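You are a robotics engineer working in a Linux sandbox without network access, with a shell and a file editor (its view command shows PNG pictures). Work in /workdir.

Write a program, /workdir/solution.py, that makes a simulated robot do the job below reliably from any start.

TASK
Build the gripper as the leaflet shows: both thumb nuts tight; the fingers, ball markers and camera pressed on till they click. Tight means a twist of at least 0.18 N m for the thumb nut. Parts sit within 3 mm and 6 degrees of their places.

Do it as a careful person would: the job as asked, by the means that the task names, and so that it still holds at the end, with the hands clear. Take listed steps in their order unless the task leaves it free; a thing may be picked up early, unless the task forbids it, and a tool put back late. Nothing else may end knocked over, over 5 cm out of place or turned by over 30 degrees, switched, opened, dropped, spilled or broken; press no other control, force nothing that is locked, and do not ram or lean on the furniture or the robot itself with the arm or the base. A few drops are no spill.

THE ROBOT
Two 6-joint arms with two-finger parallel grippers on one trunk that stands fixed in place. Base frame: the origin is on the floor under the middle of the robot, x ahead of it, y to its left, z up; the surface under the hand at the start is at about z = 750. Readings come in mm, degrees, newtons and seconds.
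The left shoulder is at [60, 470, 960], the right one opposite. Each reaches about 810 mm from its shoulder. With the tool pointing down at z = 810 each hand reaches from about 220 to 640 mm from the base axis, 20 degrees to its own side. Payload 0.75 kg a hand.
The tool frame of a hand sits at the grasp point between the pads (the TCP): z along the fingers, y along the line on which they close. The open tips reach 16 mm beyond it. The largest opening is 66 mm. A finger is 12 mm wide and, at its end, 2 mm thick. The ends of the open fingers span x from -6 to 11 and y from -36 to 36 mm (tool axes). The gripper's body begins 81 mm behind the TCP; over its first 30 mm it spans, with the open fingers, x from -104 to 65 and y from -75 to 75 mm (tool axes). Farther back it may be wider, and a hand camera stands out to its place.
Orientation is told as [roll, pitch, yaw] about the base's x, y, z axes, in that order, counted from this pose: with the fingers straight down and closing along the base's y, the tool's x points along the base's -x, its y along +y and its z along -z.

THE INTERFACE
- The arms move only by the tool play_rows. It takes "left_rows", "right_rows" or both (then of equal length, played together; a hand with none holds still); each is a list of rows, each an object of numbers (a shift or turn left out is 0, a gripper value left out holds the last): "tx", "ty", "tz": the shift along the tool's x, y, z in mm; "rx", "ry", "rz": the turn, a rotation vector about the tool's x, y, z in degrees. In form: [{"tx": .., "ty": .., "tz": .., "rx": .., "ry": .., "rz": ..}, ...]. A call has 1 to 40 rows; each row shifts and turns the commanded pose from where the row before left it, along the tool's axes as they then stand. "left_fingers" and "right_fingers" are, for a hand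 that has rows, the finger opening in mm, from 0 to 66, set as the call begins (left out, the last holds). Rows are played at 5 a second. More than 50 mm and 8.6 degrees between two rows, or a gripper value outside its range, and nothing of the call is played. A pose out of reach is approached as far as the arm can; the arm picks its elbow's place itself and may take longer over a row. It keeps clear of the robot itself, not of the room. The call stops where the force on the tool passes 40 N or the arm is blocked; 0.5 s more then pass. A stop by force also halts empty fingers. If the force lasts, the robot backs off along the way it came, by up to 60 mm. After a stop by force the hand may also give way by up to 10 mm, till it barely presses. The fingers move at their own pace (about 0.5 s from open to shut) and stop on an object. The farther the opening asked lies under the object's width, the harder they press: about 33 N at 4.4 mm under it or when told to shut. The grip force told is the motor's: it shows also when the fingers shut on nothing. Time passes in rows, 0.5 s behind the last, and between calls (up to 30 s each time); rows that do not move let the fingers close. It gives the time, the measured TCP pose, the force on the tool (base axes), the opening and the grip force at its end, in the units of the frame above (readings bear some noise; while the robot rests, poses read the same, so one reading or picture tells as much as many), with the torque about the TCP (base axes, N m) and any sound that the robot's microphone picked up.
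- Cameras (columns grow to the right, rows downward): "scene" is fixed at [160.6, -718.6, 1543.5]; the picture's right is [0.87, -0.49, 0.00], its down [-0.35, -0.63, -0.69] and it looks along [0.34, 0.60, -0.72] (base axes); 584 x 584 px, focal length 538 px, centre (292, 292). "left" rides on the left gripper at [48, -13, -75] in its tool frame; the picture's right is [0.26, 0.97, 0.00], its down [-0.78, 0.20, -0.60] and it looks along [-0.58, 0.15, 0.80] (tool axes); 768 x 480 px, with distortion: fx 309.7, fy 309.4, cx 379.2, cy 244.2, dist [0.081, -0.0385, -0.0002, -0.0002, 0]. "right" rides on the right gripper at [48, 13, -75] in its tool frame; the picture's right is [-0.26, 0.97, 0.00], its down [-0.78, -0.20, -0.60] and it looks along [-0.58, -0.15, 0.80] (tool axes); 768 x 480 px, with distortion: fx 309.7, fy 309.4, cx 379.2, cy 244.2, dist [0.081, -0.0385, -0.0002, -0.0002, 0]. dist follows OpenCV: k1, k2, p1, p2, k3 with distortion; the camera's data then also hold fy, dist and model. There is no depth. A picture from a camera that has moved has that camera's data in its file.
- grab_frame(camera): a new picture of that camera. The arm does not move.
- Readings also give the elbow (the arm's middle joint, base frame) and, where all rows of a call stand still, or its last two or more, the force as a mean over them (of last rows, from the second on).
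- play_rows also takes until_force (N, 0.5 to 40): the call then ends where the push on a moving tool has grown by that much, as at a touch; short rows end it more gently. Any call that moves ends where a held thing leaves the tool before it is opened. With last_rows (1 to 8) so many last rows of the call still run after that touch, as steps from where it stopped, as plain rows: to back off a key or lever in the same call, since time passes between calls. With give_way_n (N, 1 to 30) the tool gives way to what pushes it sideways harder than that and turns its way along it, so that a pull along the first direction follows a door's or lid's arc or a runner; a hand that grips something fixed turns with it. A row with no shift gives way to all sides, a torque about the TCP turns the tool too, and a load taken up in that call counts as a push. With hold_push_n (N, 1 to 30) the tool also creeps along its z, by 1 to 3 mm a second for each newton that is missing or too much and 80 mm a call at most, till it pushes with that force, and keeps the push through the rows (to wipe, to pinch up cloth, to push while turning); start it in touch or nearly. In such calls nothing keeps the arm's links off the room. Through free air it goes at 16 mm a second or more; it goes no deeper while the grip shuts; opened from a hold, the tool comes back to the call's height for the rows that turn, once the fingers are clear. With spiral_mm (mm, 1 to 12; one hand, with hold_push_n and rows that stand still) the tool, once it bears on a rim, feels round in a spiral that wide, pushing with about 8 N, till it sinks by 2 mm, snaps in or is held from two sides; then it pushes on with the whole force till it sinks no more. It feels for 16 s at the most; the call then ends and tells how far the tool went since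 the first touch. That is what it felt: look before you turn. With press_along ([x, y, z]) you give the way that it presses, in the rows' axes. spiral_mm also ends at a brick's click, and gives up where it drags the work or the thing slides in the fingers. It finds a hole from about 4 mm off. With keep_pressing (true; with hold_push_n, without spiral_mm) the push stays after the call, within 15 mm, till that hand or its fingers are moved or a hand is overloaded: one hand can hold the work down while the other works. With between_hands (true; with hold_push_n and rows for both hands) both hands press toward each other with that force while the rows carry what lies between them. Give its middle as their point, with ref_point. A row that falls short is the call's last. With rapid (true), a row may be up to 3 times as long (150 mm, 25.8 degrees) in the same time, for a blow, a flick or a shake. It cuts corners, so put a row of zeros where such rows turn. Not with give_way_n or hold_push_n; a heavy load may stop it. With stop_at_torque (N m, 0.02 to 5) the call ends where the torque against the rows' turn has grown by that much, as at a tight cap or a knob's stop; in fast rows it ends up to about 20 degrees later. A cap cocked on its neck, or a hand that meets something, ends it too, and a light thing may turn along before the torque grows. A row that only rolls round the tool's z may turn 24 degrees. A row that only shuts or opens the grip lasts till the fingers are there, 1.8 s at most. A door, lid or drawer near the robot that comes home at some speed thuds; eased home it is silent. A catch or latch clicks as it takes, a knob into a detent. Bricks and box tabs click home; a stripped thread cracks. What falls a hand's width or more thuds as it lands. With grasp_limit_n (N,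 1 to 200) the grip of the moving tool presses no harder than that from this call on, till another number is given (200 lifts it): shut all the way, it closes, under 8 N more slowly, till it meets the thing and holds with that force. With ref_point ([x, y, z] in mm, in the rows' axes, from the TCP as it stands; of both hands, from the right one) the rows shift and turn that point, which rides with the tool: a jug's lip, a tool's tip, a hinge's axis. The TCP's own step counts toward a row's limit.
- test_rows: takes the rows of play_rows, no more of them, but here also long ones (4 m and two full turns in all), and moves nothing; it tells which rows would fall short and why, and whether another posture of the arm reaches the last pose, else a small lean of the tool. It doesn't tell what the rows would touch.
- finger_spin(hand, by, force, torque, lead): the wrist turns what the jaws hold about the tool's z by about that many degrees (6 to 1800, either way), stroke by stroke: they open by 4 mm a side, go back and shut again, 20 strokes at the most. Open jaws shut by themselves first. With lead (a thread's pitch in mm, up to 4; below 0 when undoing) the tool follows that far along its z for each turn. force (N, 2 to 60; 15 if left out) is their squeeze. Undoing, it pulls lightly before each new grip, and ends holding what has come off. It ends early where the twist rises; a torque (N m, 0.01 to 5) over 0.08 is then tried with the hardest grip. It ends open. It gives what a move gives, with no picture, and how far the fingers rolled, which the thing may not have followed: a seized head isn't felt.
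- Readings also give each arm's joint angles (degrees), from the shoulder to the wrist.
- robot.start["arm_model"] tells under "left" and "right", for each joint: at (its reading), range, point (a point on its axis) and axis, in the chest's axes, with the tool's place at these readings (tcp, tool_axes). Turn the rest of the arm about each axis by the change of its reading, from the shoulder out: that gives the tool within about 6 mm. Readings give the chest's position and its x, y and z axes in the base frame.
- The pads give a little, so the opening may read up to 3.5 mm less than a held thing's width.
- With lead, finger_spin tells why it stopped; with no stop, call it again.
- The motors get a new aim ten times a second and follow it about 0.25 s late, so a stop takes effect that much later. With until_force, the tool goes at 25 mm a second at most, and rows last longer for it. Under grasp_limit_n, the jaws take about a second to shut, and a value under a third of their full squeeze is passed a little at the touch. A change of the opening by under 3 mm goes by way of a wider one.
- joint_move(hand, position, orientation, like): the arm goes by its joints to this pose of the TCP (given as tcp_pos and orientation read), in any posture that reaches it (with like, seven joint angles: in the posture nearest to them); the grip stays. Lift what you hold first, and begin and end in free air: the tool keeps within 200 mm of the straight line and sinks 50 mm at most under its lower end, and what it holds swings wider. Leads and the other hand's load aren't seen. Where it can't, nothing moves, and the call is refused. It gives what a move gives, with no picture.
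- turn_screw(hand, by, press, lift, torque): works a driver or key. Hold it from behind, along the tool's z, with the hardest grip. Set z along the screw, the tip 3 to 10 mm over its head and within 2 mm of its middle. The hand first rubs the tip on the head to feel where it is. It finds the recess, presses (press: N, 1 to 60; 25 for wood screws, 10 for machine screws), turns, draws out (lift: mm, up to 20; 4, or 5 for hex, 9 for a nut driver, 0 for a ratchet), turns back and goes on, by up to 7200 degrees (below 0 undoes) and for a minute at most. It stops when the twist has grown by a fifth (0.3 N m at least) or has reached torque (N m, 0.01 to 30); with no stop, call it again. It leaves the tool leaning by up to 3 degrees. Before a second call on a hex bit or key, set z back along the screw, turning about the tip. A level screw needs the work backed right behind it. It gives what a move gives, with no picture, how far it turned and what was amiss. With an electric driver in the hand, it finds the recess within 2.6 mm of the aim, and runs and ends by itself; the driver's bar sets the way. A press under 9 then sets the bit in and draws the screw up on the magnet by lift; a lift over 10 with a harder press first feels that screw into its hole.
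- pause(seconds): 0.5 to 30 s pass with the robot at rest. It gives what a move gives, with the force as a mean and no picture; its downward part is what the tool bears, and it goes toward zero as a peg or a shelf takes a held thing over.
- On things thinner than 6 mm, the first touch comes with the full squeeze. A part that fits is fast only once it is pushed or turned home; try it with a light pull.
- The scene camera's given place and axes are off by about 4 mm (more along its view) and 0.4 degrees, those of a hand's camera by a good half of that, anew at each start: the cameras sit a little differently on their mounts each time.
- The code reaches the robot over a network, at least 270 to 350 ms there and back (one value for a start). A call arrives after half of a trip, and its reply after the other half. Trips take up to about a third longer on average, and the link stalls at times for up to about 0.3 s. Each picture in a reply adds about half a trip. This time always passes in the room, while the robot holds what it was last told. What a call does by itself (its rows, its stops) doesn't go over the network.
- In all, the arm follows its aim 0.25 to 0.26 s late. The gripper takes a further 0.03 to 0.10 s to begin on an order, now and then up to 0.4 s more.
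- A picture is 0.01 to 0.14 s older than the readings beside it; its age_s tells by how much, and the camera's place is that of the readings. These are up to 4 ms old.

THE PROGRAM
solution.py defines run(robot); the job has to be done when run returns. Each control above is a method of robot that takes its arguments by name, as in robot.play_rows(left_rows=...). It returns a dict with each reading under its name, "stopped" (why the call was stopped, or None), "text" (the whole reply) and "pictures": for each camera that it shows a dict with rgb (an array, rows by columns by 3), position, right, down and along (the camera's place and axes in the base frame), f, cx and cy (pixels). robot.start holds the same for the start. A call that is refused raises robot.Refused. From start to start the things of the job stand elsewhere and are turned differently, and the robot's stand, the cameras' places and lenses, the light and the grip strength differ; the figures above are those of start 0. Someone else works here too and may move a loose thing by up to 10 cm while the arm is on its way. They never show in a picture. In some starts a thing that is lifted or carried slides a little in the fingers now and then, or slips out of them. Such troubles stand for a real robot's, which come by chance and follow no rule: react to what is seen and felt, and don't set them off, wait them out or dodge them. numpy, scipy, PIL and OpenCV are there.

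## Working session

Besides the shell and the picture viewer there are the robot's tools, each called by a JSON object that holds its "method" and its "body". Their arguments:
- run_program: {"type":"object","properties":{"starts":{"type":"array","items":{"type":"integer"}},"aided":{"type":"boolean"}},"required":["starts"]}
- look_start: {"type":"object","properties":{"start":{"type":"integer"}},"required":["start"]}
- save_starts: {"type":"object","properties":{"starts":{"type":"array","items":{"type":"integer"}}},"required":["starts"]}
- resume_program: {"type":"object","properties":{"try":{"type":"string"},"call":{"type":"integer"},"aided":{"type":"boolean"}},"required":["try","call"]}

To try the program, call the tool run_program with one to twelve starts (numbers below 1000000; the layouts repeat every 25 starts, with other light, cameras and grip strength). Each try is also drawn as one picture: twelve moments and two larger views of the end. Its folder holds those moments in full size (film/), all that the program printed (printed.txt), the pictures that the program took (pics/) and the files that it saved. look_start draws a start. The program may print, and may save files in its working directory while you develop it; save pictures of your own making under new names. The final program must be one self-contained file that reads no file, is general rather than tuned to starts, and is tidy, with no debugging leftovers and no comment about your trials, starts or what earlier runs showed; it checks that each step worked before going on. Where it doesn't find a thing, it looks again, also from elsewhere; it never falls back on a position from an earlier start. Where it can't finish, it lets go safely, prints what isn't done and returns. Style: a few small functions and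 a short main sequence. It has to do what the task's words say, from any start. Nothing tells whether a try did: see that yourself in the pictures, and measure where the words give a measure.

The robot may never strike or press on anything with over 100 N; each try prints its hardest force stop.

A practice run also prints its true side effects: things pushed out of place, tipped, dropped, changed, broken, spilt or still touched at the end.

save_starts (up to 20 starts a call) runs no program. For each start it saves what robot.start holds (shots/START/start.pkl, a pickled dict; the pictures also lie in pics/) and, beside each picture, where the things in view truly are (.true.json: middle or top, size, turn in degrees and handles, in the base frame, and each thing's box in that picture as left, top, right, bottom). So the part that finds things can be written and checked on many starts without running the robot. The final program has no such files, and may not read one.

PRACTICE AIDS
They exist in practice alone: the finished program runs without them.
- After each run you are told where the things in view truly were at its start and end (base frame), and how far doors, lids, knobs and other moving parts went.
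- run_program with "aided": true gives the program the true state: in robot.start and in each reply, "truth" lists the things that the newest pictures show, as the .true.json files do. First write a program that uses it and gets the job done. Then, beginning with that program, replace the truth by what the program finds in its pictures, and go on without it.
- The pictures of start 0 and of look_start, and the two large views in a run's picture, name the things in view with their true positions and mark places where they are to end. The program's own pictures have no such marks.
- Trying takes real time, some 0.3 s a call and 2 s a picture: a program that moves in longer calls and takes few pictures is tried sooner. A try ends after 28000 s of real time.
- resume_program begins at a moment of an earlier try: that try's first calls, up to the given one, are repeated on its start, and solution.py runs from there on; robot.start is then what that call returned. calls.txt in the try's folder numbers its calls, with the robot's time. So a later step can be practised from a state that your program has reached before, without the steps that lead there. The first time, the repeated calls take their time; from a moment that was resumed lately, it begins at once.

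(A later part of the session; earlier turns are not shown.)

View /workdir/tmp/c_base.png

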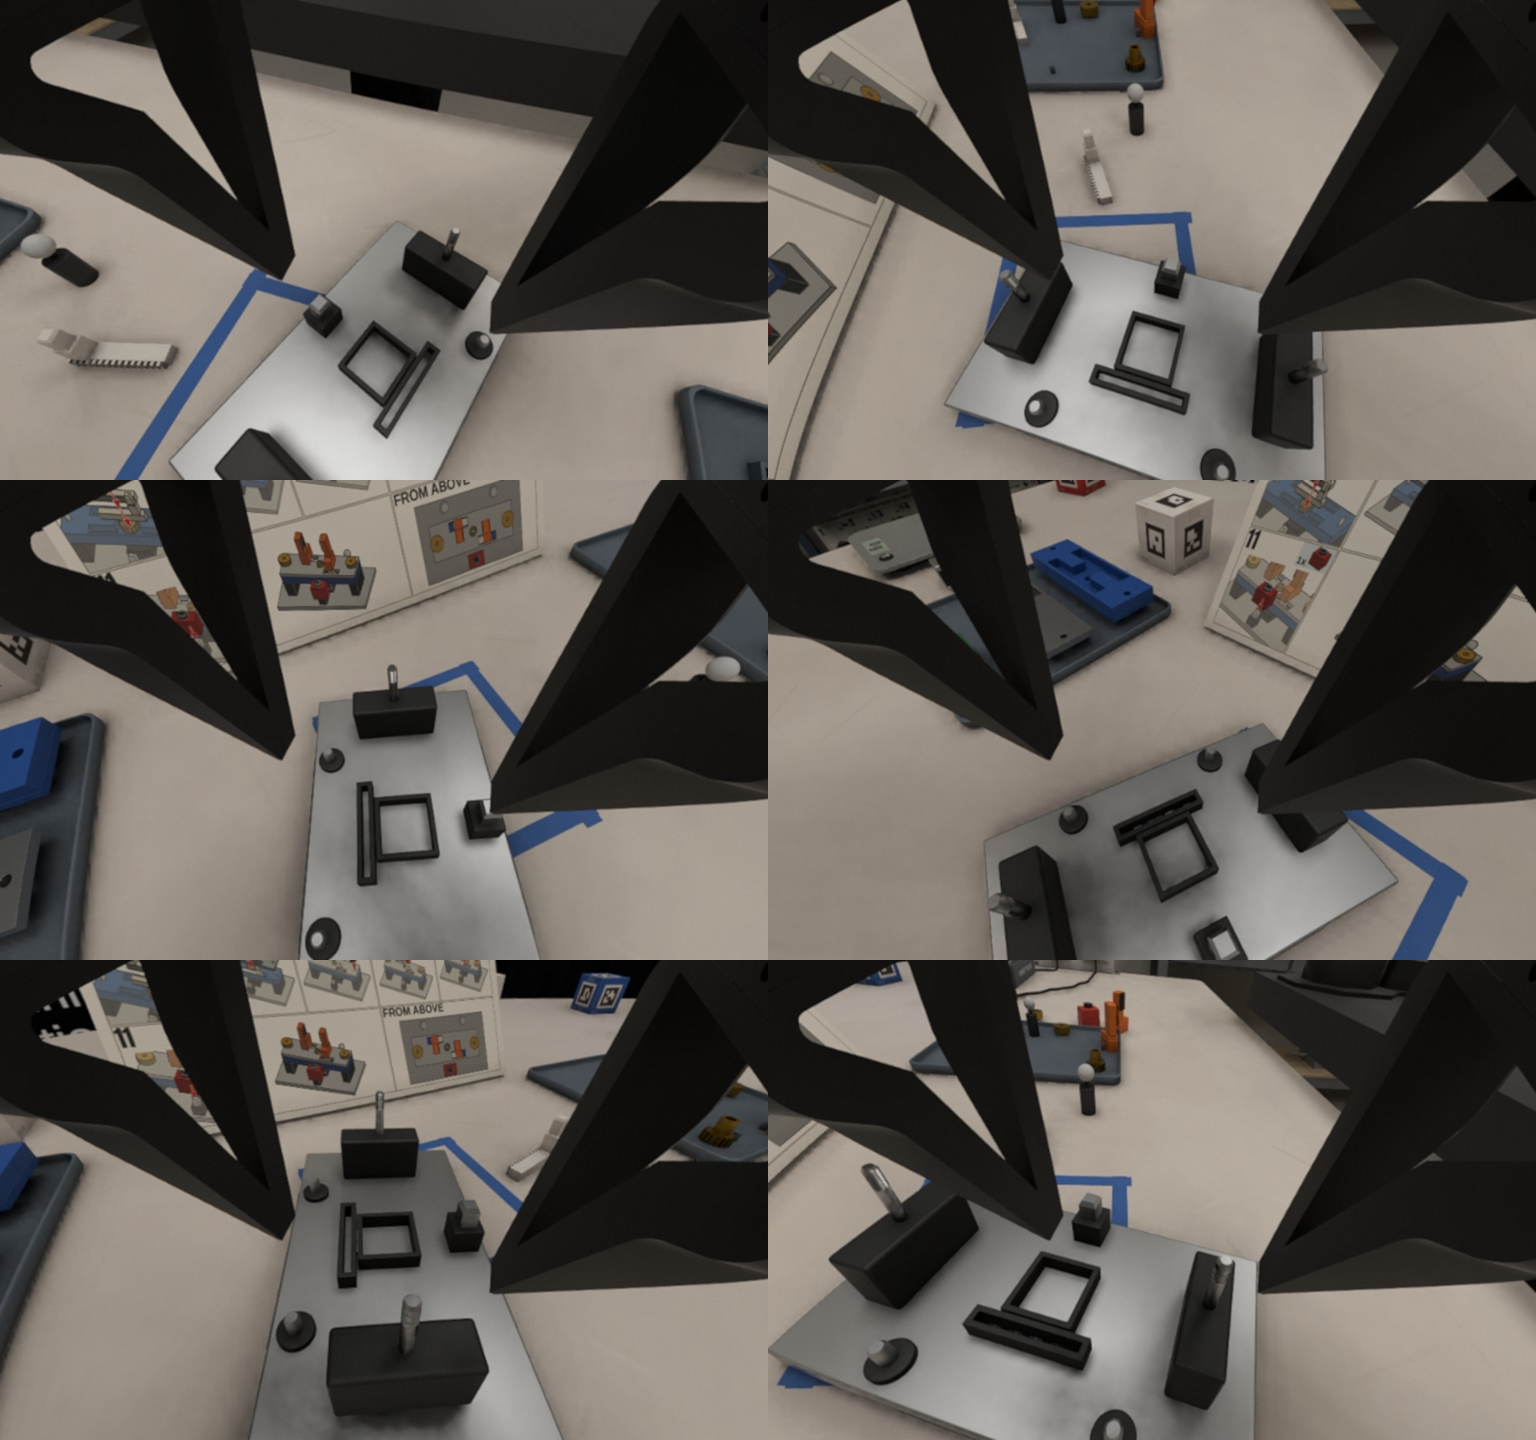

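View /workdir/tmp/c_hand.png

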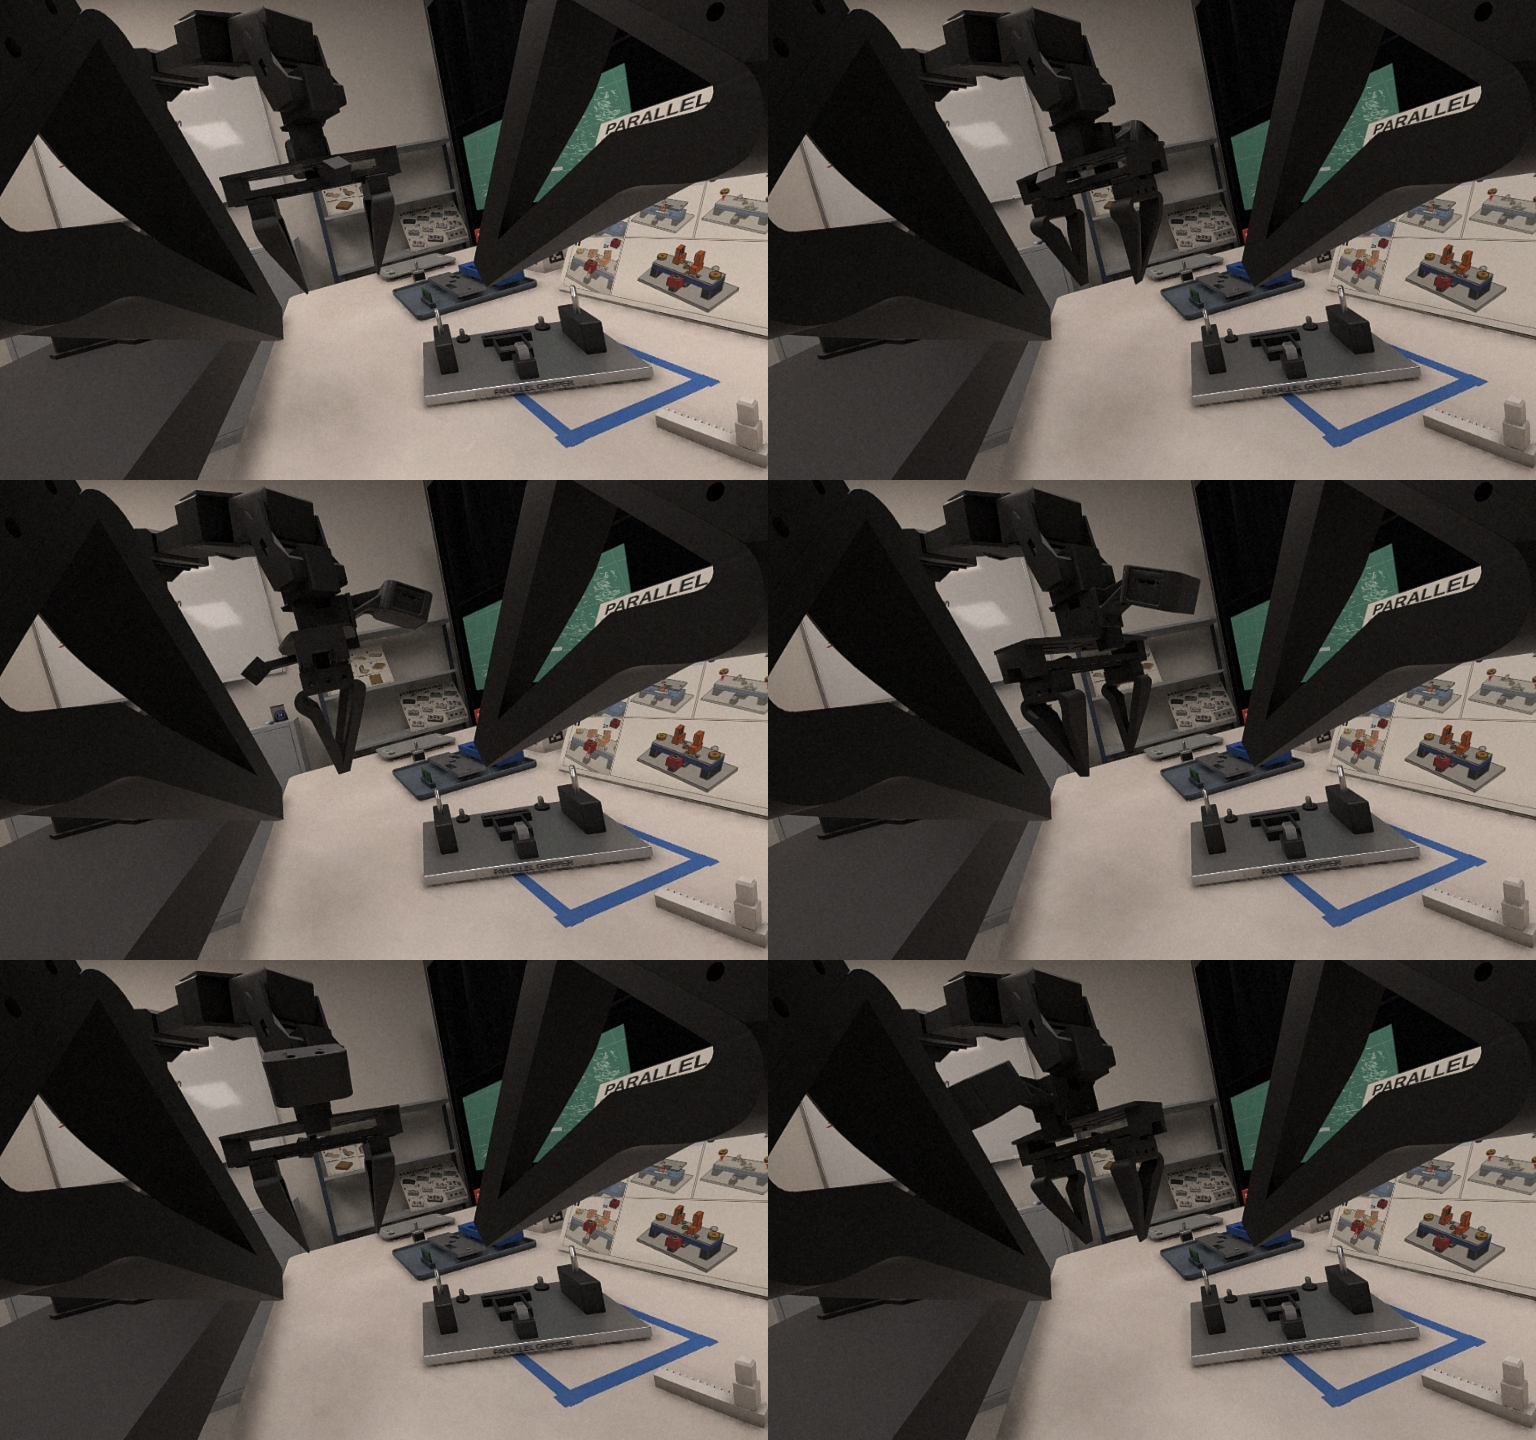

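```bash
cd /workdir && python3 - <<'E'
import cv2,numpy as np
r=lambda n:cv2.imread(f'tmp/c_{n}.png')
g=lambda im:(255*(im/255.)**.7).astype('uint8')
cv2.imwrite('tmp/m1.png',g(np.vstack([r('rack'),r('finger')[:400],r('camera')[:400]])))
cv2.imwrite('tmp/m2.png',g(np.vstack([r('marker')[:400],r('nut')[:400],r('pinion')[:400],r('motor')[:400],r('board')[:400]])))
import pickle
V=pickle.load(open('tmp/V8.pkl','rb'))
D=[v['pic']['rgb'][::-1,::-1,::-1] for v in V if v['name']=='deck'];C=[v['pic']['rgb'][::-1,::-1,::-1] for v in V if v['name']=='cover']
cv2.imwrite('tmp/m3.png',g(np.vstack([np.hstack([D[i][150:] for i in(1,9)]),np.hstack([D[i][150:] for i in(20,27)]),np.hstack([C[i][150:] for i in(2,10)]),np.hstack([C[i][150:] for i in(9,6)])])))
E
```

```text
(no output)
```

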